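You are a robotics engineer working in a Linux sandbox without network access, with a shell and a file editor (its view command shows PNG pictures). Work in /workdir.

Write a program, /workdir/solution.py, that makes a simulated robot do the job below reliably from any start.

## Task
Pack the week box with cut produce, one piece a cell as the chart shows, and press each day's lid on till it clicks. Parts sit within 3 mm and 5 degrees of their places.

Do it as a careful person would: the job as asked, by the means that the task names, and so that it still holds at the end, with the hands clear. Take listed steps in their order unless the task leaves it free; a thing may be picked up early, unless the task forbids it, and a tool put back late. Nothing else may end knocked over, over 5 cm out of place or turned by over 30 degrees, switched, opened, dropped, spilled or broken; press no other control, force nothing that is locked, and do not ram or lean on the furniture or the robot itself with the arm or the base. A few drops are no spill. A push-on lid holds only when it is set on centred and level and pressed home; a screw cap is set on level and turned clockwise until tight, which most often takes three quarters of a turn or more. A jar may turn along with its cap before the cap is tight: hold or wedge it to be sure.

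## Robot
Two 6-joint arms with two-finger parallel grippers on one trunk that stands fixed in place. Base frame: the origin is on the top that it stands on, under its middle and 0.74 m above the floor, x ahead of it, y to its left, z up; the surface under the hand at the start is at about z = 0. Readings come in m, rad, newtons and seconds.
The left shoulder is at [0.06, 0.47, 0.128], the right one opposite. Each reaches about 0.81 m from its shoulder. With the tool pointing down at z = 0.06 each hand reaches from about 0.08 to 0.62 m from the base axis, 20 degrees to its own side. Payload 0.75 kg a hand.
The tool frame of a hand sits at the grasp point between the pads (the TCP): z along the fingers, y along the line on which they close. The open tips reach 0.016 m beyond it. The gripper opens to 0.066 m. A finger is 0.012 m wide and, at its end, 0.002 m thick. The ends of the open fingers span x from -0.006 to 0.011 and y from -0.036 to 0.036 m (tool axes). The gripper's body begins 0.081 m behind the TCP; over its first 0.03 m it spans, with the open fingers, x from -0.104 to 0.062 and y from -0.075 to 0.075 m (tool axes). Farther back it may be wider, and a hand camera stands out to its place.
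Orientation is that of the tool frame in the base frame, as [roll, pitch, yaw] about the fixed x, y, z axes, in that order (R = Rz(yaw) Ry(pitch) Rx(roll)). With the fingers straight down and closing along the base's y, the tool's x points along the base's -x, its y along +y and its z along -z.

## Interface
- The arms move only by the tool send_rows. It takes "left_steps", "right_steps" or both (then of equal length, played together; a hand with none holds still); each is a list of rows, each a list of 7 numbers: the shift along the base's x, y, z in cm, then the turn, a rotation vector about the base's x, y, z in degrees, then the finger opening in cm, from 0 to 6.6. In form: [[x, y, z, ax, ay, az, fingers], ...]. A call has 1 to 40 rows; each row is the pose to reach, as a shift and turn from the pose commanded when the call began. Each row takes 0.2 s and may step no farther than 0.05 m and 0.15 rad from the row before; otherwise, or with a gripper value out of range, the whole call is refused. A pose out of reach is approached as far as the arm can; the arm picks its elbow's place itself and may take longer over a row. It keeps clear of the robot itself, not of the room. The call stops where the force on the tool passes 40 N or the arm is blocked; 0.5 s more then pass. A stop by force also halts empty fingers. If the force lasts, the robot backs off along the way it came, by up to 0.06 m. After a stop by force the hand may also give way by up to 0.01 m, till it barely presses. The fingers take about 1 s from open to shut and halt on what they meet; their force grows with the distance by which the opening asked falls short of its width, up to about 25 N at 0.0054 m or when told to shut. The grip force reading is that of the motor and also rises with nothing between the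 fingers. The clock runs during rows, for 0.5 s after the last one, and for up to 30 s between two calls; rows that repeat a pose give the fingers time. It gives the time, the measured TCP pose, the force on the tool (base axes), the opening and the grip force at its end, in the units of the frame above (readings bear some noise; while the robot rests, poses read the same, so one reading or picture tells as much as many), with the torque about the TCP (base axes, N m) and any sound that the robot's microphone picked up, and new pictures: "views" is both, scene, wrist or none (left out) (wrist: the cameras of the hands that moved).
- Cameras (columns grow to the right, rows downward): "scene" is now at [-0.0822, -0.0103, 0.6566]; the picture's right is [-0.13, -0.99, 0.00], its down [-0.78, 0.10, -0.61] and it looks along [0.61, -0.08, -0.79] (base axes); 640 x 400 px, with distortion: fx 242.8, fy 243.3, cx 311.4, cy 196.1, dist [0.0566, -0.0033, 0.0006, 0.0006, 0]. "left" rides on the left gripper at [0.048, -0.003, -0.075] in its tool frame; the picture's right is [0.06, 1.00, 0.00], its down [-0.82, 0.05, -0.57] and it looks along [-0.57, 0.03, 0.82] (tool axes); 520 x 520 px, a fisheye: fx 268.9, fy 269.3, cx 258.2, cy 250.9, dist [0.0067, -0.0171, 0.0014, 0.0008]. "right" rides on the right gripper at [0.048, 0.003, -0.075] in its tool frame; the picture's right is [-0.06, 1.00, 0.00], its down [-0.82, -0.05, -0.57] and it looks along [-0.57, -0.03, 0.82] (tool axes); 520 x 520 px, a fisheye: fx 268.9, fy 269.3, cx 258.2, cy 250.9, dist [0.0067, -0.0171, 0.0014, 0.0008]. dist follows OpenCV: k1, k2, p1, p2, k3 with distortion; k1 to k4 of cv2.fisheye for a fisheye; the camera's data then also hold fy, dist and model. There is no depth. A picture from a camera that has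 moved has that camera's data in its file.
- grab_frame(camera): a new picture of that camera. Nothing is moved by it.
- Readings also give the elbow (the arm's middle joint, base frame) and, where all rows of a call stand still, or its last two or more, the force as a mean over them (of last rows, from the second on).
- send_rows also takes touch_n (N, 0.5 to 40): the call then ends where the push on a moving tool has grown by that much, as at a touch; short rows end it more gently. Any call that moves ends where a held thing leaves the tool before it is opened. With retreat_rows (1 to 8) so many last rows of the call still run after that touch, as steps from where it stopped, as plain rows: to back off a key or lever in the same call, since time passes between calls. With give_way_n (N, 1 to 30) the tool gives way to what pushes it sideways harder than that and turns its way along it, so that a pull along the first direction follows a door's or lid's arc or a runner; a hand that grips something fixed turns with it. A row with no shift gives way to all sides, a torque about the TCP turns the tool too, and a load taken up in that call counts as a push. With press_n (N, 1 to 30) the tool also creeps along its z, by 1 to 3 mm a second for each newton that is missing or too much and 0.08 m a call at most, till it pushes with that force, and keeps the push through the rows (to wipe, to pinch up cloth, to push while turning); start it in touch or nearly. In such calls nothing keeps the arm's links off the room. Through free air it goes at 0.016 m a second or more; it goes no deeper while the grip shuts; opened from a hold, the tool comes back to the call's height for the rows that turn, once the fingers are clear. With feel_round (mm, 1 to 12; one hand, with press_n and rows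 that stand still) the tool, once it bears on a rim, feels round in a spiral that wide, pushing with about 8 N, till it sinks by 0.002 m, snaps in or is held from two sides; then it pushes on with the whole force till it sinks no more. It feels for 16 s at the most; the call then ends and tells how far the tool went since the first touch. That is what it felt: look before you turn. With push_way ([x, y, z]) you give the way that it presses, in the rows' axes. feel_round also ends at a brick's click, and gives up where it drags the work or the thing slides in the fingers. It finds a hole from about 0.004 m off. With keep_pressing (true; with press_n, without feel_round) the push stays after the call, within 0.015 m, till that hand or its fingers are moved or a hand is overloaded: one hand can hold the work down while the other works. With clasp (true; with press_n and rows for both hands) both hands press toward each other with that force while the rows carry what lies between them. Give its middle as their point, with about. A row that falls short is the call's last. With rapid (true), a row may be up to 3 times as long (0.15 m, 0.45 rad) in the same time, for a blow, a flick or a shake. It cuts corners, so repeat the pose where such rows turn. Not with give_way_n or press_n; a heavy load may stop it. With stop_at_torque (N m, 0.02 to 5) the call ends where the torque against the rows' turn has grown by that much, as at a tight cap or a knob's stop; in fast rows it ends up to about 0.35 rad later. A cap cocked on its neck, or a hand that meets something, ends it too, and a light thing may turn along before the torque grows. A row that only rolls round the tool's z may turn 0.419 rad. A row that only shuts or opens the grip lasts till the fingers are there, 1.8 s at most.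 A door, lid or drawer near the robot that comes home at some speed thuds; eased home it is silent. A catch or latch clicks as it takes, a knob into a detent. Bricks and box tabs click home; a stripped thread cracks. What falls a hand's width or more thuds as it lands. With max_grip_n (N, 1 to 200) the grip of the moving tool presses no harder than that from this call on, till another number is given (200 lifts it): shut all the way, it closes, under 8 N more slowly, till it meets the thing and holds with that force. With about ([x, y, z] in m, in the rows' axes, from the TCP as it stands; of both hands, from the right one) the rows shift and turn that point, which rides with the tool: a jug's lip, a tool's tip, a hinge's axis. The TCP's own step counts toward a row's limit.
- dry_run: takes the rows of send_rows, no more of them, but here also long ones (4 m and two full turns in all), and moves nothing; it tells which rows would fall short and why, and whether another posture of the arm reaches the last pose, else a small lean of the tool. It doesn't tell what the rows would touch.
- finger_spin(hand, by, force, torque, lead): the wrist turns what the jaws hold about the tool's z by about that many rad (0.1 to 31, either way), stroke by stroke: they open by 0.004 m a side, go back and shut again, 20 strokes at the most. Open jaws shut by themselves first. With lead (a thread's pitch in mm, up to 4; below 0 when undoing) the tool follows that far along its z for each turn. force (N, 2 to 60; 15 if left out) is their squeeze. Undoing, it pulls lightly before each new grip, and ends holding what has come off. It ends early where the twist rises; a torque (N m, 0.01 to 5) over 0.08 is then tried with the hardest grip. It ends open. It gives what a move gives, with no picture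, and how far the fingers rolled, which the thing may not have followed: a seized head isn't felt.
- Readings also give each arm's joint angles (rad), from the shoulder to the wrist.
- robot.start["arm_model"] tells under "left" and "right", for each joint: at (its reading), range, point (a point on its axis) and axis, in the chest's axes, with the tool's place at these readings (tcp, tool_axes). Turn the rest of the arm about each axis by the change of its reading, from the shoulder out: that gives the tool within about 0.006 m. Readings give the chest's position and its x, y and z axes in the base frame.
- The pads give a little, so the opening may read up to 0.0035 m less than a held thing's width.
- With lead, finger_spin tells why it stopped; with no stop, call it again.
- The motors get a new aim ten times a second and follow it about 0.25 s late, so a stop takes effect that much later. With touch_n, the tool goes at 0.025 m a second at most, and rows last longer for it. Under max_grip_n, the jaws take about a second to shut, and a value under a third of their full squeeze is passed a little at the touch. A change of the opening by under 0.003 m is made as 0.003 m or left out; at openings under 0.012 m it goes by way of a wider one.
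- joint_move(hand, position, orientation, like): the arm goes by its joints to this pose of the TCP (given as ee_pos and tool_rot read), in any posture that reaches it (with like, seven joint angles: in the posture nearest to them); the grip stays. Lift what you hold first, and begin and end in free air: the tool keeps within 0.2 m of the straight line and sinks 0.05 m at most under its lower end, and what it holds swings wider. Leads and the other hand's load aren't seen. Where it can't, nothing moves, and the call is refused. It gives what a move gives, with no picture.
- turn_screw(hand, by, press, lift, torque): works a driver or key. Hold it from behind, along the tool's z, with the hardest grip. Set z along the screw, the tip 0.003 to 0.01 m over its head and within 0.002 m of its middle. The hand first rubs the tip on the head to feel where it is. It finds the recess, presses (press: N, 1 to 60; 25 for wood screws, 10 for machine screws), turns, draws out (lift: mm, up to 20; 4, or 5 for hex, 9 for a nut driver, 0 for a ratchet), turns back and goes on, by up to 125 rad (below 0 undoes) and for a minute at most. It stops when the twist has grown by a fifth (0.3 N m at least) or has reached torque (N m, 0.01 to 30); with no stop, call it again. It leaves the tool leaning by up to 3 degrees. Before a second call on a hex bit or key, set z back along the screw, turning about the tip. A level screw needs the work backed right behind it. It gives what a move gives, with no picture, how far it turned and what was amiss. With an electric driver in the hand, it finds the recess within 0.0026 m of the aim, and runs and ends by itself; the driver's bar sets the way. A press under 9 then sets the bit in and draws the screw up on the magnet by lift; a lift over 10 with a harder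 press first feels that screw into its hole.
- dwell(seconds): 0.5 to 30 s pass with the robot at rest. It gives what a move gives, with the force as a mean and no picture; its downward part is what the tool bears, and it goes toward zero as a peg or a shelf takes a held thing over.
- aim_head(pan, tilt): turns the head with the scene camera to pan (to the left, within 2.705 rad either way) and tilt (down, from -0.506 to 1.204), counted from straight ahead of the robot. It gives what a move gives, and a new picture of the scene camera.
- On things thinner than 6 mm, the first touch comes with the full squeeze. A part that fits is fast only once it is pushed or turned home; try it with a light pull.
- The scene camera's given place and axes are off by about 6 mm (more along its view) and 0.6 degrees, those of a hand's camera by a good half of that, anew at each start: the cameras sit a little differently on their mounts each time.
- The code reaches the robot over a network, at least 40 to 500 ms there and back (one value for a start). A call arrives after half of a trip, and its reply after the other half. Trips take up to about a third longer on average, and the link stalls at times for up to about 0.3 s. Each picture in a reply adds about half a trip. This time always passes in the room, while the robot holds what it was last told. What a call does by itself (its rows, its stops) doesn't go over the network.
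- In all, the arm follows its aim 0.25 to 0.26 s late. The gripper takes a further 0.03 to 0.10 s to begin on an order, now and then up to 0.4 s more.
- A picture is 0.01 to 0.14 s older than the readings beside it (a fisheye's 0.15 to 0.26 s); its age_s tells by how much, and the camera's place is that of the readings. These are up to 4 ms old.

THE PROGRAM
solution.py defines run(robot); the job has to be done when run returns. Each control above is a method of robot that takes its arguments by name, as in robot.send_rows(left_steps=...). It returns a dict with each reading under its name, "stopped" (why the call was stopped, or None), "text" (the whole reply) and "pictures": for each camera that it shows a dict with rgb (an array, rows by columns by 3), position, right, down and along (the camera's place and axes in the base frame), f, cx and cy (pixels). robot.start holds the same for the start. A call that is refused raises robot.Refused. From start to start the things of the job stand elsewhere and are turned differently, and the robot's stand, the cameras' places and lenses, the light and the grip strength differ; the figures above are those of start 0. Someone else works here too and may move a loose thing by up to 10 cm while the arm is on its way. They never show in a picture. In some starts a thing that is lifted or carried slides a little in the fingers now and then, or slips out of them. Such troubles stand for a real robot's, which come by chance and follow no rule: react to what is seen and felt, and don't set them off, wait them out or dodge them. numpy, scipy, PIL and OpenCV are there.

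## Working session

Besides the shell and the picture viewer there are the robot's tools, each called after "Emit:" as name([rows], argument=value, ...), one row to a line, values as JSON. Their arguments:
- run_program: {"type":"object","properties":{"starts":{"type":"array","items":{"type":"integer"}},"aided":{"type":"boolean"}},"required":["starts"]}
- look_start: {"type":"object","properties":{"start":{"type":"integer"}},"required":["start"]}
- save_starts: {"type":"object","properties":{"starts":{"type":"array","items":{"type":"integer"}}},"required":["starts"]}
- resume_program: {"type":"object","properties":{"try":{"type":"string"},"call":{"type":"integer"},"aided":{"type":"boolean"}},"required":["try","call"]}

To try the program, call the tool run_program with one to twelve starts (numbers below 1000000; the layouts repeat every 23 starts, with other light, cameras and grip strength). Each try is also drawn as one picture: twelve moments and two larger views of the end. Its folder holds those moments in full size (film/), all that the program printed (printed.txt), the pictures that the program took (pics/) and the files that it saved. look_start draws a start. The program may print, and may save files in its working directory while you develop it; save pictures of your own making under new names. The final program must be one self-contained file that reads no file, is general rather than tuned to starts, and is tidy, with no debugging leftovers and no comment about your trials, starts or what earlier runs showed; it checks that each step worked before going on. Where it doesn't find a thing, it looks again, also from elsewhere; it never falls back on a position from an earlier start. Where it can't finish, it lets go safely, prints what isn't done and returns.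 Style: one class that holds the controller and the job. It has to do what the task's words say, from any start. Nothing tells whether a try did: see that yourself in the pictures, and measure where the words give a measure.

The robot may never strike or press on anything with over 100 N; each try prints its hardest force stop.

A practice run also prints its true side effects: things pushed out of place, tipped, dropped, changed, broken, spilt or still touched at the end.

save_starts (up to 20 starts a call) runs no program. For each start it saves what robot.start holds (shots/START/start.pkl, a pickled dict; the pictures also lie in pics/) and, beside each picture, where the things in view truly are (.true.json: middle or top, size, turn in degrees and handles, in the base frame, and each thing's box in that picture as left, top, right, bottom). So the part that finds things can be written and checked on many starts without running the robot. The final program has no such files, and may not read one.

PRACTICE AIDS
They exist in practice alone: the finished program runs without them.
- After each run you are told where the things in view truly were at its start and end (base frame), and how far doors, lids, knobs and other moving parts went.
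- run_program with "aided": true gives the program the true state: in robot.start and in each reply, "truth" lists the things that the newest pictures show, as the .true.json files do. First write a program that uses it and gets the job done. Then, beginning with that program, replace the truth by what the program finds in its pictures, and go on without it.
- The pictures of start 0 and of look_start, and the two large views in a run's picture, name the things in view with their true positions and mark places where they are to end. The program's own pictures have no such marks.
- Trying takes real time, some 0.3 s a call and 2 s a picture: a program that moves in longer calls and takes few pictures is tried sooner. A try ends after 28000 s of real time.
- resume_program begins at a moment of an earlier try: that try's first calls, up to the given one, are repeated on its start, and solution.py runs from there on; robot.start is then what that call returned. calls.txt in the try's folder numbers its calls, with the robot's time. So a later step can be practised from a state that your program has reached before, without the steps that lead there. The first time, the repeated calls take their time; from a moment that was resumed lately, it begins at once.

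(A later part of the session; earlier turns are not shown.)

Emit:
run_program(starts=[1,2,3,4,5,6], aided=true)

```text
start 1: the program ran to its end; ended at 311 s after 127 calls; force stops 0; side effects: none; picture: runs/011_start1/film.png
truly, at the start (base frame, m): week box middle [0.323, -0.142, 0.03], turned -97.0 degrees; kale floret middle [0.472, 0.252, 0.023], turned -85.0 degrees; cucumber round middle [0.407, 0.252, 0.024], turned -69.0 degrees; apple wedge middle [0.215, 0.252, 0.018], turned -68.0 degrees; carrot stub middle [0.344, 0.25, 0.019], turned -89.0 degrees; apple wedge middle [0.215, 0.179, 0.018], turned -108.0 degrees; pineapple cube middle [0.281, 0.249, 0.025], turned -89.0 degrees; pineapple cube middle [0.281, 0.178, 0.025], turned -66.0 degrees; kale floret middle [0.473, 0.181, 0.023], turned -91.0 degrees; cucumber round middle [0.409, 0.18, 0.024], turned -103.0 degrees; apple wedge middle [0.218, 0.107, 0.018], turned -109.0 degrees; carrot stub middle [0.343, 0.18, 0.019], turned -111.0 degrees; kale floret middle [0.472, 0.107, 0.023], turned -108.0 degrees; cucumber round middle [0.407, 0.108, 0.024], turned -70.0 degrees; pineapple cube middle [0.278, 0.11, 0.025], turned -105.0 degrees; carrot stub middle [0.344, 0.109, 0.019], turned -70.0 degrees
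truly, at the end (base frame, m): week box middle [0.323, -0.143, 0.03], turned -97.0 degrees; kale floret middle [0.472, 0.252, 0.023], turned -85.0 degrees; cucumber round middle [0.407, 0.253, 0.023], turned -69.0 degrees; apple wedge middle [0.215, 0.254, 0.018], turned -68.0 degrees; carrot stub middle [0.344, 0.251, 0.019], turned -90.0 degrees; apple wedge middle [0.344, -0.08, 0.018], turned 124.0 degrees; pineapple cube middle [0.281, 0.25, 0.024], turned -90.0 degrees; pineapple cube middle [0.28, 0.179, 0.024], turned -66.0 degrees; kale floret middle [0.473, 0.181, 0.023], turned -91.0 degrees; cucumber round middle [0.408, 0.181, 0.023], turned -103.0 degrees; apple wedge middle [0.29, -0.001, 0.018], turned -152.0 degrees; carrot stub middle [0.343, 0.18, 0.019], turned -111.0 degrees; kale floret middle [0.411, -0.025, 0.023], turned -61.0 degrees; cucumber round middle [0.351, -0.015, 0.024], turned -79.0 degrees; pineapple cube middle [0.281, -0.073, 0.025], turned 174.0 degrees; carrot stub middle [0.336, 0.129, 0.026], turned 158.0 degrees
15 0.66614056
0.025), max(CARRY_HEIGHT, floor + 0.03) + grasp.hang),
    ~~~~~~~~~^^^^^^^^^^^^^^^^^^^^^^^^^^^^^^^^^^^^^^^^^^^^^^^^^^^^^^^^^^^^^^^^^^^^^^^^^^^^^^^^^^^^^^^^^^^^^^^^^^^^^^^^^^^^^^^^
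              step=0.015)
              ^^^^^^^^^^^
  File "solution.py", line 823, in move
    raise Setback(f"the {hand} hand was stopped: {self.reading['stopped']}")
<run_path>.Setback: the left hand was stopped: stopped in row 6 (left hand): the held thing left the tool; the commanded pose is now the measured one

5 311.1 128

start 2: the program ran to its end; ended at 411 s after 186 calls; force stops 0; side effects: none; picture: runs/011_start2/film.png
truly, at the start (base frame, m): week box middle [0.248, -0.162, 0.03], turned -86.0 degrees; kale floret middle [0.486, 0.228, 0.023], turned -86.0 degrees; cucumber round middle [0.421, 0.23, 0.024], turned -70.0 degrees; apple wedge middle [0.229, 0.235, 0.018], turned -69.0 degrees; carrot stub middle [0.357, 0.229, 0.019], turned -91.0 degrees; apple wedge middle [0.227, 0.161, 0.018], turned -109.0 degrees; pineapple cube middle [0.295, 0.23, 0.025], turned -91.0 degrees; pineapple cube middle [0.293, 0.159, 0.025], turned -67.0 degrees; kale floret middle [0.485, 0.157, 0.023], turned -92.0 degrees; cucumber round middle [0.421, 0.158, 0.024], turned -105.0 degrees; apple wedge middle [0.228, 0.09, 0.018], turned -110.0 degrees; carrot stub middle [0.355, 0.159, 0.019], turned -112.0 degrees; kale floret middle [0.482, 0.083, 0.023], turned -109.0 degrees; cucumber round middle [0.417, 0.086, 0.024], turned -71.0 degrees; pineapple cube middle [0.289, 0.091, 0.025], turned -106.0 degrees; carrot stub middle [0.355, 0.089, 0.019], turned -71.0 degrees
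truly, at the end (base frame, m): week box middle [0.248, -0.162, 0.03], turned -86.0 degrees; kale floret middle [0.486, 0.228, 0.023], turned -86.0 degrees; cucumber round middle [0.421, 0.23, 0.024], turned -70.0 degrees; apple wedge middle [0.229, 0.235, 0.018], turned -69.0 degrees; carrot stub middle [0.358, 0.23, 0.019], turned -91.0 degrees; apple wedge middle [0.253, -0.09, 0.018], turned -149.0 degrees; pineapple cube middle [0.295, 0.231, 0.025], turned -91.0 degrees; pineapple cube middle [0.293, 0.16, 0.025], turned -67.0 degrees; kale floret middle [0.249, 0.133, 0.023], turned -110.0 degrees; cucumber round middle [0.201, -0.166, 0.024], turned 180.0 degrees; apple wedge middle [0.188, -0.032, 0.018], turned -43.0 degrees; carrot stub middle [0.356, 0.159, 0.019], turned -112.0 degrees; kale floret middle [0.311, -0.027, 0.023], turned -47.0 degrees; cucumber round middle [0.248, -0.029, 0.024], turned -60.0 degrees; pineapple cube middle [0.195, -0.1, 0.025], turned -177.0 degrees; carrot stub middle [0.314, -0.093, 0.019], turned -87.0 degrees
15 0.6307458
ce(cell,j.next_plan(cell))
    ~~~~~~~~~^^^^^^^^^^^^^^^^^^^^^^^^
  File "solution.py", line 1322, in advance
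    self.pick(plan.grasp)
    ~~~~~~~~~^^^^^^^^^^^^
  File "solution.py", line 1372, in pick
    super().pick(grasp); self.say('held %.1f hang %.1f' % (grasp.held * 1000, grasp.hang * 1000))
    ~~~~~~~~~~~~^^^^^^^
  File "solution.py", line 1238, in pick
    raise Setback(f"the grip on the {piece.kind} is {1000 * width:.0f} mm wide")
<run_path>.Setback: the grip on the kale is 0 mm wide

7 410.5 187

start 3: the program ran to its end; ended at 397 s after 192 calls; force stops 0; side effects: none; picture: runs/011_start3/film.png
truly, at the start (base frame, m): week box middle [0.329, -0.162, 0.03], turned -89.0 degrees; kale floret middle [0.5, 0.261, 0.023], turned -84.0 degrees; cucumber round middle [0.435, 0.26, 0.024], turned -67.0 degrees; apple wedge middle [0.243, 0.256, 0.018], turned -66.0 degrees; carrot stub middle [0.372, 0.256, 0.019], turned -88.0 degrees; apple wedge middle [0.245, 0.183, 0.018], turned -107.0 degrees; pineapple cube middle [0.309, 0.254, 0.025], turned -88.0 degrees; pineapple cube middle [0.31, 0.183, 0.025], turned -65.0 degrees; kale floret middle [0.502, 0.19, 0.023], turned -90.0 degrees; cucumber round middle [0.438, 0.188, 0.024], turned -102.0 degrees; apple wedge middle [0.249, 0.111, 0.018], turned -107.0 degrees; carrot stub middle [0.373, 0.186, 0.019], turned -110.0 degrees; kale floret middle [0.503, 0.116, 0.023], turned -106.0 degrees; cucumber round middle [0.438, 0.115, 0.024], turned -69.0 degrees; pineapple cube middle [0.309, 0.115, 0.025], turned -104.0 degrees; carrot stub middle [0.375, 0.116, 0.019], turned -69.0 degrees
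truly, at the end (base frame, m): week box middle [0.328, -0.161, 0.03], turned -89.0 degrees; kale floret middle [0.5, 0.26, 0.023], turned -84.0 degrees; cucumber round middle [0.435, 0.259, 0.023], turned -67.0 degrees; apple wedge middle [0.243, 0.255, 0.018], turned -66.0 degrees; carrot stub middle [0.372, 0.256, 0.019], turned -88.0 degrees; apple wedge middle [0.337, -0.095, 0.018], turned -44.0 degrees; pineapple cube middle [0.309, 0.253, 0.024], turned -88.0 degrees; pineapple cube middle [0.312, 0.181, 0.024], turned -61.0 degrees; kale floret middle [0.496, 0.182, 0.023], turned -90.0 degrees; cucumber round middle [0.278, -0.159, 0.024], turned 157.0 degrees; apple wedge middle [0.275, -0.024, 0.018], turned -38.0 degrees; carrot stub middle [0.373, 0.185, 0.019], turned -110.0 degrees; kale floret middle [0.402, -0.03, 0.023], turned -52.0 degrees; cucumber round middle [0.339, -0.03, 0.024], turned -64.0 degrees; pineapple cube middle [0.279, -0.096, 0.025], turned -178.0 degrees; carrot stub middle [0.399, -0.093, 0.019], turned -91.0 degrees
15 0.7210411
0.025), max(CARRY_HEIGHT, floor + 0.03) + grasp.hang),
    ~~~~~~~~~^^^^^^^^^^^^^^^^^^^^^^^^^^^^^^^^^^^^^^^^^^^^^^^^^^^^^^^^^^^^^^^^^^^^^^^^^^^^^^^^^^^^^^^^^^^^^^^^^^^^^^^^^^^^^^^^
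              step=0.015)
              ^^^^^^^^^^^
  File "solution.py", line 823, in move
    raise Setback(f"the {hand} hand was stopped: {self.reading['stopped']}")
<run_path>.Setback: the left hand was stopped: stopped in row 4 (left hand): the held thing left the tool; the commanded pose is now the measured one

7 397.4 193

start 4: the program ran to its end; ended at 164 s after 72 calls; force stops 0; side effects: none; picture: runs/011_start4/film.png
truly, at the start (base frame, m): week box middle [0.284, -0.165, 0.03], turned -93.0 degrees; kale floret middle [0.495, 0.252, 0.023], turned -82.0 degrees; cucumber round middle [0.43, 0.25, 0.024], turned -66.0 degrees; apple wedge middle [0.238, 0.24, 0.018], turned -65.0 degrees; carrot stub middle [0.367, 0.244, 0.019], turned -87.0 degrees; apple wedge middle [0.242, 0.166, 0.018], turned -105.0 degrees; pineapple cube middle [0.304, 0.24, 0.025], turned -86.0 degrees; pineapple cube middle [0.307, 0.169, 0.025], turned -63.0 degrees; kale floret middle [0.499, 0.181, 0.023], turned -88.0 degrees; cucumber round middle [0.435, 0.177, 0.024], turned -100.0 degrees; apple wedge middle [0.248, 0.095, 0.018], turned -106.0 degrees; carrot stub middle [0.37, 0.174, 0.019], turned -108.0 degrees; kale floret middle [0.502, 0.108, 0.023], turned -105.0 degrees; cucumber round middle [0.437, 0.105, 0.024], turned -67.0 degrees; pineapple cube middle [0.309, 0.1, 0.025], turned -102.0 degrees; carrot stub middle [0.374, 0.103, 0.019], turned -67.0 degrees
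truly, at the end (base frame, m): week box middle [0.284, -0.165, 0.03], turned -93.0 degrees; kale floret middle [0.495, 0.252, 0.023], turned -82.0 degrees; cucumber round middle [0.43, 0.249, 0.024], turned -66.0 degrees; apple wedge middle [0.238, 0.239, 0.018], turned -65.0 degrees; carrot stub middle [0.367, 0.244, 0.019], turned -86.0 degrees; apple wedge middle [0.242, 0.166, 0.018], turned -105.0 degrees; pineapple cube middle [0.304, 0.24, 0.025], turned -86.0 degrees; pineapple cube middle [0.307, 0.169, 0.025], turned -63.0 degrees; kale floret middle [0.499, 0.181, 0.023], turned -88.0 degrees; cucumber round middle [0.435, 0.177, 0.024], turned -100.0 degrees; apple wedge middle [0.245, -0.024, 0.018], turned -55.0 degrees; carrot stub middle [0.37, 0.173, 0.019], turned -108.0 degrees; kale floret middle [0.452, 0.101, 0.023], turned -117.0 degrees; cucumber round middle [0.3, -0.033, 0.024], turned -74.0 degrees; pineapple cube middle [0.313, 0.099, 0.025], turned -99.0 degrees; carrot stub middle [0.374, 0.103, 0.019], turned -67.0 degrees
15 0.6849169
ce(cell,j.next_plan(cell))
    ~~~~~~~~~^^^^^^^^^^^^^^^^^^^^^^^^
  File "solution.py", line 1322, in advance
    self.pick(plan.grasp)
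    ~~~~~~~~~^^^^^^^^^^^^
  File "solution.py", line 1372, in pick
    super().pick(grasp); self.say('held %.1f hang %.1f' % (grasp.held * 1000, grasp.hang * 1000))
    ~~~~~~~~~~~~^^^^^^^
  File "solution.py", line 1238, in pick
    raise Setback(f"the grip on the {piece.kind} is {1000 * width:.0f} mm wide")
<run_path>.Setback: the grip on the kale is 0 mm wide

2 163.7 73

start 5: the program ran to its end; ended at 429 s after 204 calls; force stops 0; side effects: none; picture: runs/011_start5/film.png
truly, at the start (base frame, m): week box middle [0.264, -0.164, 0.03], turned -88.0 degrees; kale floret middle [0.48, 0.261, 0.023], turned -81.0 degrees; cucumber round middle [0.414, 0.258, 0.024], turned -65.0 degrees; apple wedge middle [0.223, 0.245, 0.018], turned -64.0 degrees; carrot stub middle [0.351, 0.251, 0.019], turned -86.0 degrees; apple wedge middle [0.228, 0.172, 0.018], turned -104.0 degrees; pineapple cube middle [0.289, 0.246, 0.025], turned -86.0 degrees; pineapple cube middle [0.293, 0.175, 0.025], turned -62.0 degrees; kale floret middle [0.484, 0.19, 0.023], turned -87.0 degrees; cucumber round middle [0.421, 0.185, 0.024], turned -99.0 degrees; apple wedge middle [0.235, 0.1, 0.018], turned -105.0 degrees; carrot stub middle [0.356, 0.181, 0.019], turned -107.0 degrees; kale floret middle [0.489, 0.117, 0.023], turned -104.0 degrees; cucumber round middle [0.424, 0.113, 0.024], turned -66.0 degrees; pineapple cube middle [0.295, 0.107, 0.025], turned -101.0 degrees; carrot stub middle [0.361, 0.11, 0.019], turned -66.0 degrees
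truly, at the end (base frame, m): week box middle [0.264, -0.164, 0.03], turned -88.0 degrees; kale floret middle [0.48, 0.262, 0.023], turned -81.0 degrees; cucumber round middle [0.415, 0.258, 0.024], turned -65.0 degrees; apple wedge middle [0.223, 0.245, 0.018], turned -64.0 degrees; carrot stub middle [0.352, 0.251, 0.019], turned -86.0 degrees; apple wedge middle [0.273, -0.094, 0.018], turned -140.0 degrees; pineapple cube middle [0.289, 0.246, 0.025], turned -86.0 degrees; pineapple cube middle [0.276, 0.173, 0.025], turned -71.0 degrees; kale floret middle [0.277, -0.163, 0.023], turned -138.0 degrees; cucumber round middle [0.212, -0.162, 0.024], turned -169.0 degrees; apple wedge middle [0.209, -0.034, 0.018], turned -45.0 degrees; carrot stub middle [0.356, 0.181, 0.019], turned -107.0 degrees; kale floret middle [0.335, -0.032, 0.023], turned -52.0 degrees; cucumber round middle [0.271, -0.033, 0.024], turned -61.0 degrees; pineapple cube middle [0.212, -0.101, 0.025], turned 179.0 degrees; carrot stub middle [0.332, -0.1, 0.019], turned -90.0 degrees
15 0.66590756
0.025), max(CARRY_HEIGHT, floor + 0.03) + grasp.hang),
    ~~~~~~~~~^^^^^^^^^^^^^^^^^^^^^^^^^^^^^^^^^^^^^^^^^^^^^^^^^^^^^^^^^^^^^^^^^^^^^^^^^^^^^^^^^^^^^^^^^^^^^^^^^^^^^^^^^^^^^^^^
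              step=0.015)
              ^^^^^^^^^^^
  File "solution.py", line 823, in move
    raise Setback(f"the {hand} hand was stopped: {self.reading['stopped']}")
<run_path>.Setback: the left hand was stopped: stopped in row 5 (left hand): the held thing left the tool; the commanded pose is now the measured one

8 428.8 205

start 6: the program ran to its end; ended at 452 s after 190 calls; force stops 0; side effects: none; picture: runs/011_start6/film.png
truly, at the start (base frame, m): week box middle [0.343, -0.16, 0.03], turned -92.0 degrees; kale floret middle [0.51, 0.248, 0.023], turned -85.0 degrees; cucumber round middle [0.444, 0.248, 0.024], turned -69.0 degrees; apple wedge middle [0.252, 0.248, 0.018], turned -68.0 degrees; carrot stub middle [0.381, 0.246, 0.019], turned -89.0 degrees; apple wedge middle [0.253, 0.174, 0.018], turned -108.0 degrees; pineapple cube middle [0.319, 0.245, 0.025], turned -89.0 degrees; pineapple cube middle [0.318, 0.174, 0.025], turned -66.0 degrees; kale floret middle [0.51, 0.176, 0.023], turned -91.0 degrees; cucumber round middle [0.446, 0.176, 0.024], turned -103.0 degrees; apple wedge middle [0.255, 0.103, 0.018], turned -109.0 degrees; carrot stub middle [0.381, 0.175, 0.019], turned -111.0 degrees; kale floret middle [0.51, 0.103, 0.023], turned -108.0 degrees; cucumber round middle [0.445, 0.103, 0.024], turned -70.0 degrees; pineapple cube middle [0.316, 0.105, 0.025], turned -105.0 degrees; carrot stub middle [0.382, 0.105, 0.019], turned -70.0 degrees
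truly, at the end (base frame, m): week box middle [0.343, -0.16, 0.03], turned -92.0 degrees; kale floret middle [0.51, 0.248, 0.023], turned -85.0 degrees; cucumber round middle [0.444, 0.248, 0.023], turned -69.0 degrees; apple wedge middle [0.252, 0.248, 0.018], turned -68.0 degrees; carrot stub middle [0.381, 0.246, 0.019], turned -90.0 degrees; apple wedge middle [0.361, -0.094, 0.018], turned 124.0 degrees; pineapple cube middle [0.318, 0.245, 0.024], turned -89.0 degrees; pineapple cube middle [0.318, 0.174, 0.024], turned -66.0 degrees; kale floret middle [0.455, 0.148, 0.019], turned -106.0 degrees; cucumber round middle [0.293, -0.16, 0.024], turned -178.0 degrees; apple wedge middle [0.294, -0.027, 0.018], turned -54.0 degrees; carrot stub middle [0.38, 0.176, 0.019], turned -111.0 degrees; kale floret middle [0.417, -0.035, 0.023], turned -50.0 degrees; cucumber round middle [0.357, -0.027, 0.024], turned -47.0 degrees; pineapple cube middle [0.296, -0.092, 0.025], turned 177.0 degrees; carrot stub middle [0.419, -0.095, 0.019], turned -91.0 degrees
15 0.68796843
Traceback (most recent call last):
  File "solution.py", line 1383, in run
    j.advance(cell,j.next_plan(cell))
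    ~~~~~~~~~^^^^^^^^^^^^^^^^^^^^^^^^
  File "solution.py", line 1316, in advance
    raise Setback(f"the {piece.kind} isn't where it was")
<run_path>.Setback: the kale isn't where it was

7 451.1 191
```

```bash
cd /workdir && ls && wc -l src/*.py && cat build.py && cat src/a_head.py src/b_consts.py
```

```text
base_explore.py
build.py
cam.py
dbg.py
ds.py
e1.py
e2.py
e3.py
e4.py
e5.py
fit0.py
kin.py
lg.py
mont.py
pics
res1.pkl
rp.py
runs
shots
solution.py
src
start0
t1.py
t10.py
t11.py
t12.py
t13.py
t14.py
t15.py
t16.py
t17.py
t18.py
t19.py
t2.py
t20.py
t21.py
t22.py
t23.py
t24.py
t24b.py
t25.py
t26.py
t26b.py
t27.py
t28.py
t29.py
t3.py
t30.py
t31.py
t32.py
t33.py
t34.py
t35.py
t4.py
t5.py
t6.py
t7.py
t8.py
t9.py
v
  394 src/a_head.py
   32 src/b_consts.py
  169 src/b_pieces.py
  109 src/b_things.py
  234 src/c_robot.py
   47 src/d_box.py
  108 src/e_look.py
  120 src/f_plan.py
  113 src/g_pack.py
 1326 total
import sys,glob
parts=sorted(glob.glob('src/[a-y]_*.py'))
text=''.join(open(p).read() for p in parts)
if len(sys.argv)>1: text+=open('dbg.py').read()+open(sys.argv[1]).read()
else: text+=open('src/z_run.py').read()
open('solution.py','w').write(text)
compile(text,'solution.py','exec')
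"""Packs the week box as its chart shows and presses each day's lid on.

The arms' readings are some millimetres and degrees off, so the program calibrates both arms and
hand cameras against the box, and goes on doing so with each picture. Every thing is looked at from
nearby just before it is taken. Neither arm spans both the whole tray and the whole box: where no
one hand can do a transfer, the piece is set down on a free spot of the tray for the other hand.

Units are m and rad. A pose is a 4 x 4 matrix in the base frame. A hand's pose is that of the point
between its fingertips, with the tool's axes.
"""
from types import SimpleNamespace

import cv2
import numpy as np
from scipy.linalg import block_diag
from scipy.optimize import linear_sum_assignment
from scipy.spatial.transform import Rotation

rad = np.radians

# The robot.
HANDS = ("left", "right")
JOINTS = [0, 1, 3, 4, 5, 6]                         # the six of the seven readings that move
FINGERTIP = np.array([0.003, 0.0, 0.016])           # in the tool frame
FULL_OPENING = 0.066
SERVO_BIAS = rad([0.1, -0.4, 0.35, -0.15, -1.1, 0.4])       # command less reading, before learning
SERVO_SLACK = rad([0.1, 0.65, 0.45, 0.15, 0.15, 0.15])      # half the band in which a joint sticks
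SHOULDER_SAG = rad(-2.6)                            # per m of reach
ARM_DOUBT = np.r_[rad([2, 1.5, 1.5, 4, 3, 3]), rad([0.35] * 3), 0.003, 0.003, 0.005]
ARM_DRIFT = np.r_[rad([0.02, 0.03, 0.03, 0.04, 0.05, 0.04]), np.zeros(6)]
PICTURE_DOUBT = np.r_[rad([0.1] * 3), [0.0004] * 3]

# The box. Its frame lies under the middle of the cells, x to the back and y towards Monday.
DAYS = ("Monday", "Tuesday", "Wednesday", "Thursday", "Friday")
DAY_HUES = (0, 28, 125, 212, 278)                   # degrees: labels, lids and chart columns
ROWS = ("front", "middle", "back")
DAY_PITCH, ROW_PITCH, CELL_HALF = 0.066, 0.061, 0.029
BOX_OUTLINE = (-0.1167, 0.0947, -0.1658, 0.1658)
BOX_LABEL = (-0.1142, -0.0967, -0.0251, 0.0251)
BOX_TOP, DIVIDER_TOP, CELL_FLOOR = 0.060, 0.053, 0.003
BOX_DOUBT, BOX_DRIFT = np.array([0.02, 0.02, 0.06]), np.array([0.0002, 0.0002, 0.001])

# A lid. Its frame lies under the middle of its plug, x along it.
LID_OUTLINE = (-0.093, 0.093, -0.0315, 0.0315)
LID_WINDOW = (0.035, 0.065, -0.021, 0.021)
LID_PLUG, LID_PLATE, LID_HANDLE = 0.006, 0.009, 0.028
HANDLE_WIDTH = 0.012


class Setback(Exception):
    """A step went wrong, and may be tried again."""


class GiveUp(Exception):
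    """The job can't go on."""


# ---------------------------------------------------------------- geometry

def pose(rotation=np.eye(3), position=(0, 0, 0)):
    result = np.eye(4)
    result[:3, :3], result[:3, 3] = rotation, position
    return result


def turn(vector):
    return cv2.Rodrigues(np.array(vector, float))[0]


def twist(six):
    """The pose with this rotation vector and shift."""
    return pose(turn(six[:3]), six[3:6])


def flat(x, y, yaw, z=0.0):
    return pose(turn([0, 0, yaw]), [x, y, z])


def shifted(frame, x=0.0, y=0.0, z=0.0):
    return pose(frame[:3, :3], frame[:3, 3] + [x, y, z])


def apply(frame, points):
    return np.asarray(points) @ frame[:3, :3].T + frame[:3, 3]


def inverse(frame):
    return pose(frame[:3, :3].T, -frame[:3, :3].T @ frame[:3, 3])


def difference(a, b):
    """The turn and shift, in base axes, that take pose b to pose a."""
    return np.r_[Rotation.from_matrix(a[:3, :3] @ b[:3, :3].T).as_rotvec(), a[:3, 3] - b[:3, 3]]


def yaw_of(frame):
    return np.arctan2(frame[1, 0], frame[0, 0])


def wrap(angle, period=2 * np.pi):
    return (angle + period / 2) % period - period / 2


def orthonormal(columns):
    u, _, vt = np.linalg.svd(np.array(columns, float).T)
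    return u @ vt


def updated(state, doubt, own, values, covariance):
    """A state and its covariance, given the new values and covariance of a part of it."""
    prior = doubt[np.ix_(own, own)]
    gain = doubt[:, own] @ np.linalg.inv(prior)
    return state + gain @ (values - state[own]), doubt - gain @ (prior - covariance) @ gain.T


def hand_pose(position, heading, tilt=0.0):
    """Fingers down, closing across the heading, their tips leaning towards it by tilt."""
    return pose(turn([0, 0, heading]) @ turn([0, -tilt, 0]) @ np.diag([-1.0, 1.0, -1.0]), position)


def drawn_back(frame, z):
    """A hand's pose drawn back along its fingers to this height."""
    return frame @ pose(position=[0, 0, (z - frame[2, 3]) / frame[2, 2]])


def at_height(frame, z):
    return shifted(frame, z=z - frame[2, 3])


def forward(arm, angles):
    """The hand's pose at these joint angles, and its Jacobian."""
    frame, axes, points = np.eye(4), [], []
    for axis, point, angle in zip(arm.axes, arm.points, angles - arm.zero):
        axes.append(frame[:3, :3] @ axis)
        points.append(apply(frame, point))
        rotation = turn(axis * angle)
        frame = frame @ pose(rotation, point - rotation @ point)
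    frame = frame @ arm.home
    return frame, np.hstack([axes, np.cross(axes, frame[:3, 3] - np.array(points))]).T


def backward(arm, goal, seed):
    """The joint angles near seed that give this pose, or None."""
    angles = np.array(seed, float)
    for _ in range(40):
        frame, jacobian = forward(arm, angles)
        error = difference(goal, frame)
        if np.abs(error).max() < 1e-5:
            return angles
        step = np.linalg.solve(jacobian.T @ jacobian + 1e-6 * np.eye(6), jacobian.T @ error)
        angles += step / max(1.0, np.abs(step).max() / 0.4)
    return None


# ---------------------------------------------------------------- pictures

def make_view(picture, frame=None):
    """A picture with its lens, its camera's pose and a mask of the pixels that show the room."""
    if frame is None:
        frame = pose(orthonormal([picture[k] for k in ("right", "down", "along")]), picture["position"])
    view = SimpleNamespace(
        rgb=np.ascontiguousarray(picture["rgb"]), frame=frame, dist=np.array(picture["dist"]),
        focal=np.array([picture["f"], picture["fy"]]), centre=np.array([picture["cx"], picture["cy"]]),
        fisheye=picture["model"] == "fisheye")
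    view.log = cv2.GaussianBlur(np.log(view.rgb.astype(np.float32) + 40), (0, 0), 0.7)
    view.mask = np.zeros(view.rgb.shape[:2], np.float32)
    view.mask[3:-3, 3:-3] = 1
    if view.fisheye:
        rows, columns = np.indices(view.mask.shape)
        view.mask *= np.hypot(columns - view.centre[0], rows - view.centre[1]) < view.focal[0]
    view.lens_mask = view.mask.copy()
    return view


def lens(view, points):
    """The pixels of points given in the camera's frame."""
    k = view.dist
    if view.fisheye:
        radius = np.hypot(points[..., 0], points[..., 1]) + 1e-12
        angle = np.minimum(np.arctan2(radius, points[..., 2]), 1.6)
        a2 = angle * angle
        bent = angle * (1 + a2 * (k[0] + a2 * (k[1] + a2 * (k[2] + a2 * k[3]))))
        return points[..., :2] * (bent / radius)[..., None] * view.focal + view.centre
    x, y = (np.clip(points[..., i] / np.maximum(points[..., 2], 1e-3), -2, 2) for i in (0, 1))
    r2 = x * x + y * y
    gain = 1 + r2 * (k[0] + r2 * (k[1] + r2 * k[4]))
    bent = np.stack([x * gain + 2 * k[2] * x * y + k[3] * (r2 + 2 * x * x),
                     y * gain + k[2] * (r2 + 2 * y * y) + 2 * k[3] * x * y], -1)
    return bent * view.focal + view.centre


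def project(view, points):
    return lens(view, apply(inverse(view.frame), points))


def sample(image, pixels):
    """The image's values at an array of pixels; zero outside it."""
    grid = pixels.astype(np.float32).reshape(len(pixels), -1, 2)
    return cv2.remap(image, grid, None, cv2.INTER_LINEAR).reshape(pixels.shape[:-1] + image.shape[2:])


def plane_points(bounds, step, z=0.0):
    x, y = np.meshgrid(np.arange(bounds[0], bounds[1] + step / 2, step),
                       np.arange(bounds[2], bounds[3] + step / 2, step), indexing="ij")
    return np.stack([x, y, np.full_like(x, z)], -1)


def hide(view, points):
    """Masks what lies behind the hull of these points, given in the camera's frame."""
    hull = cv2.convexHull(np.int32(lens(view, points).reshape(-1, 2)))
    cv2.fillConvexPoly(view.mask, hull, 0)
    cv2.polylines(view.mask, [hull], True, 0, 5)


def hue_and_saturation(rgb):
    hsv = cv2.cvtColor(np.float32(rgb).reshape(len(rgb), -1, 3) / 255, cv2.COLOR_RGB2HSV).reshape(rgb.shape)
    return hsv[..., 0], hsv[..., 1]


def day_colours(rgb):
    """How much each pixel looks like each day's colour, from 0 to 1."""
    hue, saturation = hue_and_saturation(rgb)
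    return [np.exp(-0.5 * (wrap(hue - own, 360) / width) ** 2) * np.clip((saturation - 0.1) / 0.3, 0, 1)
            for own, width in zip(DAY_HUES, (12, 12, 25, 20, 25))]


def scan(view, images, templates, bounds, step, frames, reach):
    """Slides templates, drawn over bounds, along the xy plane of each frame by up to reach.

    Gives the best score and the pose at which it was met."""
    area = np.array(bounds) + np.array([-1, 1, -1, 1]) * np.ceil(np.repeat(reach, 2) / step) * step
    points, best = plane_points(area, step), (-np.inf, None)
    images = [np.float32(image * view.mask) for image in images]
    for frame in frames:
        pixels = project(view, apply(frame, points))
        scores = sum(cv2.matchTemplate(sample(image, pixels), np.float32(template), cv2.TM_CCORR)
                     for image, template in zip(images, templates))
        if scores.max() > best[0]:
            i, j = np.unravel_index(scores.argmax(), scores.shape)
            best = scores.max(), frame @ flat(area[0] - bounds[0] + i * step, area[2] - bounds[2] + j * step, 0)
    return best


def inside(points, bounds, margin=0.0):
    return ((points[..., 0] > bounds[0] - margin) & (points[..., 0] < bounds[1] + margin)
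            & (points[..., 1] > bounds[2] - margin) & (points[..., 1] < bounds[3] + margin))


def balanced(plus, minus):
    """A template that gives the mean over one region less that over another."""
    return plus / plus.sum() - minus / minus.sum()


# ---------------------------------------------------------------- edge models
# An edge model is an array [point, (place, direction along the edge, towards its darker side), xyz].

def edge(start, end, darker, step=0.004):
    start, end = np.array(start, float), np.array(end, float)
    length = np.linalg.norm(end - start)
    return np.array([[place, (end - start) / length, darker]
                     for place in np.linspace(start, end, max(2, int(length / step) + 1))])


def rectangle(bounds, z, outward, corner, y=0.0, step=0.004):
    x0, x1, y0, y1 = np.array(bounds) + [0, 0, y, y]
    return np.concatenate([
        edge((x0, y0 + corner, z), (x0, y1 - corner, z), (-outward, 0, 0), step),
        edge((x1, y0 + corner, z), (x1, y1 - corner, z), (outward, 0, 0), step),
        edge((x0 + corner, y0, z), (x1 - corner, y0, z), (0, -outward, 0), step),
        edge((x0 + corner, y1, z), (x1 - corner, y1, z), (0, outward, 0), step)])


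def day_y(day):
    return (2 - day) * DAY_PITCH


def box_edges(open_days):
    parts = [rectangle(BOX_OUTLINE, BOX_TOP, 1, 0.006)]
    parts += [rectangle(BOX_LABEL, BOX_TOP, -1, 0.002, day_y(day), 0.003) for day in range(len(DAYS))]
    for y in map(day_y, open_days):
        parts.append(rectangle((-0.09, 0.09, -CELL_HALF, CELL_HALF), BOX_TOP, -1, 0.005, y))
        for middle in (-ROW_PITCH / 2, ROW_PITCH / 2):
            for side in (-1, 1):
                x = middle + side * 0.00155
                parts.append(edge((x, y - 0.02, DIVIDER_TOP), (x, y + 0.02, DIVIDER_TOP), (side, 0, 0)))
    return np.concatenate(parts)


def lid_edges():
    window = rectangle(LID_WINDOW, LID_PLATE, 1, 0.004, step=0.003)
    return np.concatenate([rectangle(LID_OUTLINE, LID_PLATE, 1, 0.006, step=0.003), window, window * [-1, 1, 1]])


def finger_lines(opening, side, z):
    """A finger's two outlines in the hand's camera, at z behind its tip, in the hand's frame."""
    z = np.asarray(z, float)
    return (np.stack([-0.0041 - 0.367 * z, side * (opening / 2 - 0.0001 + 0.103 * z), -z], -1),
            np.stack([0.0057 + 0.198 * z, side * (opening / 2 + 0.002 + 0.44 * z), -z], -1))


def finger_edges(opening):
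    parts = []
    for side in (-1, 1):
        far, near = finger_lines(opening, side, [0.004, 0.041, 0.056])
        tip = side * opening / 2
        parts += [edge(far[0], far[2], (1, 0, 0), 0.0025), edge(near[0], near[1], (-1, 0, 0), 0.0025),
                  edge((-0.0025, tip, 0.0002), (0.0035, tip, 0.0002), (0, 0, -1), 0.0008)]
    return np.concatenate(parts)


def seek_edges(view, image, mask, model, frame, span):
    """Seeks a model's edges across their expected places; frame is the model's pose in the camera.

    In a grey image an edge must darken the model's way, in a colour image it may be any change.
    Gives, per point, the offset in pixels, the edge's strength, whether it is in view, and how the
    offset changes with a twist of the model in its own frame."""
    places = model[:, 0]
    pixels = lens(view, apply(frame, places))
    slopes = np.stack([lens(view, apply(frame, places + 1e-5 * axis)) - pixels for axis in np.eye(3)], -1) / 1e-5
    along, darker = (np.einsum("nij,nj->ni", slopes, model[:, k]) for k in (1, 2))
    across = np.stack([along[:, 1], -along[:, 0]], 1) / (np.linalg.norm(along, axis=1, keepdims=True) + 1e-9)
    across *= np.where((across * darker).sum(1) < 0, -1, 1)[:, None]
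    steps = np.arange(-np.ceil(2.5 * span) - 1, np.ceil(2.5 * span) + 1.1, 0.5)
    line = pixels[:, None] + steps[None, :, None] * across[:, None]
    profile = sample(image, line)
    change = profile[:, :-2] - profile[:, 2:]
    if change.ndim == 3:
        change = np.sqrt((change ** 2).mean(2))
    steps, shown = steps[2:-2], sample(mask, line)[:, 2:-2] > 0.99
    before, here, after = change[:, :-2], change[:, 1:-1], change[:, 2:]
    peak = (here >= before) & (here > after) & shown
    best = np.argmax(peak * np.minimum(here, 0.2) * np.exp(-0.5 * (steps / span) ** 2), axis=1)
    a, b, c, found = (array[np.arange(len(best)), best] for array in (before, here, after, peak))
    offsets = steps[best] + 0.5 * np.clip(0.5 * (a - c) / np.minimum(a - 2 * b + c, -1e-6), -1, 1)
    in_view = shown[:, len(steps) // 2]
    gradient = np.einsum("ni,nij->nj", across, slopes)
    return (offsets, found * in_view * np.clip((b - 0.015) / 0.06, 0, 1), in_view,
            np.hstack([np.cross(places, gradient), gradient]))


def align(view, parts, place, mean, covariance, spans, guess=None):
    """Fits parameters, with this prior, so that the parts' edges lie on those of the picture.

    parts are (image, mask, edge model); place(parameters) gives their poses in the camera. Bright
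    things bloom, so each part's edges may also lie off by a common amount. Gives the parameters,
    their covariance, and for each part how many points lie on an edge and how many are in view."""
    count, blooms = len(mean), np.eye(len(parts))
    values = np.r_[mean if guess is None else guess, np.zeros(len(parts))]
    mean, prior = np.r_[mean, np.zeros(len(parts))], block_diag(np.linalg.inv(covariance), blooms / 0.5 ** 2)
    for span in spans:
        frames = place(values[:count])
        nudged = [place(values[:count] + 1e-6 * unit) for unit in np.eye(count)]
        found = []
        for k, (part, frame) in enumerate(zip(parts, frames)):
            offsets, strength, in_view, slopes = seek_edges(view, *part, frame, span)
            changes = np.array([inverse(frame) @ other[k] for other in nudged])
            chain = changes[:, [2, 0, 1, 0, 1, 2], [1, 2, 0, 3, 3, 3]].T / 1e-6
            owner = np.full(len(offsets), k)
            found.append((offsets - values[count + k], strength, in_view, np.hstack([slopes @ chain, blooms[owner]]), owner))
        offsets, strength, in_view, jacobian, owner = map(np.concatenate, zip(*found))
        step = np.zeros(len(values))
        for softness in (0.9, 0.8, 0.7, 0.6, 0.5, 0.5):
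            weights = strength / (1 + ((offsets - jacobian @ step) / (span * softness)) ** 2) ** 2
            weights = weights / max(1.0, span / 2) ** 2
            information = jacobian.T @ (jacobian * weights[:, None]) + prior
            step = np.linalg.solve(information, jacobian.T @ (weights * offsets) - prior @ (values - mean))
        values += step
    on_edge = strength * (np.abs(offsets - jacobian @ step) < 1.2)
    support = [(on_edge[owner == k].sum(), in_view[owner == k].sum()) for k in range(len(parts))]
    return values[:count], np.linalg.inv(information)[:count, :count], support


def agreement(view, part, frame):
    """How well a part at this pose in the camera explains the picture's edges."""
    offsets, strength, in_view, _ = seek_edges(view, *part, frame, 2)
    return (strength * (np.abs(offsets) < 2)).sum() - 0.3 * in_view.sum()


def scan_for_box(view, around, reach, yaws):
    """The box's rough pose, by its white top, darker cells and coloured labels."""
    step = 0.003
    bounds = np.array(BOX_OUTLINE) + [-0.009, 0.009, -0.009, 0.009]
    points = plane_points(bounds, step)
    columns = [inside(points - [0, day_y(day), 0], (-0.09, 0.09, -CELL_HALF, CELL_HALF)) for day in range(len(DAYS))]
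    labels = [inside(points - [0, day_y(day), 0], BOX_LABEL) for day in range(len(DAYS))]
    top = inside(points, BOX_OUTLINE) & ~np.any(columns + labels, axis=0)
    beside = (cv2.dilate(np.uint8(top), np.ones((5, 5))) > 0) & ~top
    white = view.log.min(2)
    contrast = np.clip((white - cv2.GaussianBlur(white, (0, 0), 8)) / 0.15, -1, 1)
    templates = [balanced(top, beside)] + [0.15 * balanced(label, top) for label in labels]
    frames = [around @ flat(0, 0, yaw, BOX_TOP) for yaw in yaws]
    score, frame = scan(view, [contrast] + day_colours(view.rgb), templates, bounds, step, frames, reach)
    return score, shifted(frame, z=-BOX_TOP)


CALIBRATION_POSES = {   # x, y, z, heading, tilt in the box's frame
    "right": [(0, 0, 0.22, 0, 10), (0, 0.03, 0.14, -60, 0), (0, -0.08, 0.12, 0, 0), (0.03, 0, 0.15, 50, -5),
              (0, 0.02, 0.20, 90, 15), (-0.04, 0.11, 0.11, 90, 10)],
    "left": [(0, 0.15, 0.20, -90, 25), (0, 0.16, 0.12, -90, 10), (-0.04, 0.15, 0.15, -30, 5),
             (-0.04, 0.14, 0.13, -130, 10), (0, 0.22, 0.11, -90, 25)]}

# The produce: the hues (degrees) and the saturations at which each kind's colour begins, is full, fades
# and ends, the brightnesses at which it begins and is full, and how likely it is to wash out to white.
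PRODUCE_COLOURS = {"apple": ((-15, 3, 26, 42), (0.1, 0.28, 0.76, 0.95), (0, 110), 0.45),
                   "carrot": ((13, 20, 30, 39), (0.18, 0.42, 1, 2), (40, 150), 0.2),
                   "cucumber": ((30, 42, 100, 125), (0.03, 0.1, 0.36, 0.55), (50, 170), 0.85),
                   "kale": ((45, 75, 135, 175), (0.0, 0.1, 1, 2), (0, 8), 0.0),
                   "pineapple": ((28, 35, 48, 58), (0.2, 0.4, 1, 2), (30, 130), 0.25)}
KINDS = list(PRODUCE_COLOURS)
DIRECTIONS, BORDER = 12, 120        # of the feature maps
TRAY_FLOOR = 0.004
TRAY_OUTLINE, TRAY_FLAT, TRAY_RIM = (-0.176, 0.176, -0.127, 0.127), (-0.156, 0.156, -0.107, 0.107), 0.02

# The chart. Its frame lies at the middle of the card's foot, x up the card and y towards Monday.
CHART_LEAN = rad(28)
CHART_COLUMNS = 0.126 - 0.0715 * np.arange(len(DAYS))
CHART_HEADING = (0.019, 0.051, -0.034, 0.034)
CHART_ROWS = np.array([0.0865, 0.158, 0.230])

PARKING = {"left": (0.24, 0.38, 0.23), "right": (0.24, -0.42, 0.23)}
TRAVEL_HEIGHT = 0.10                # of empty fingertips
CARRY_HEIGHT = BOX_TOP + 0.018      # of a carried piece's underside
TILTS = rad([0, 6, 12, 18, 24, -10])
PRODUCE_GRIP, LID_GRIP = 15, 25      # newtons
TABLE, TERRAIN_STEP = (0.0, 0.8, -0.7, 0.6), 0.002
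RELAY_COST = 6
```

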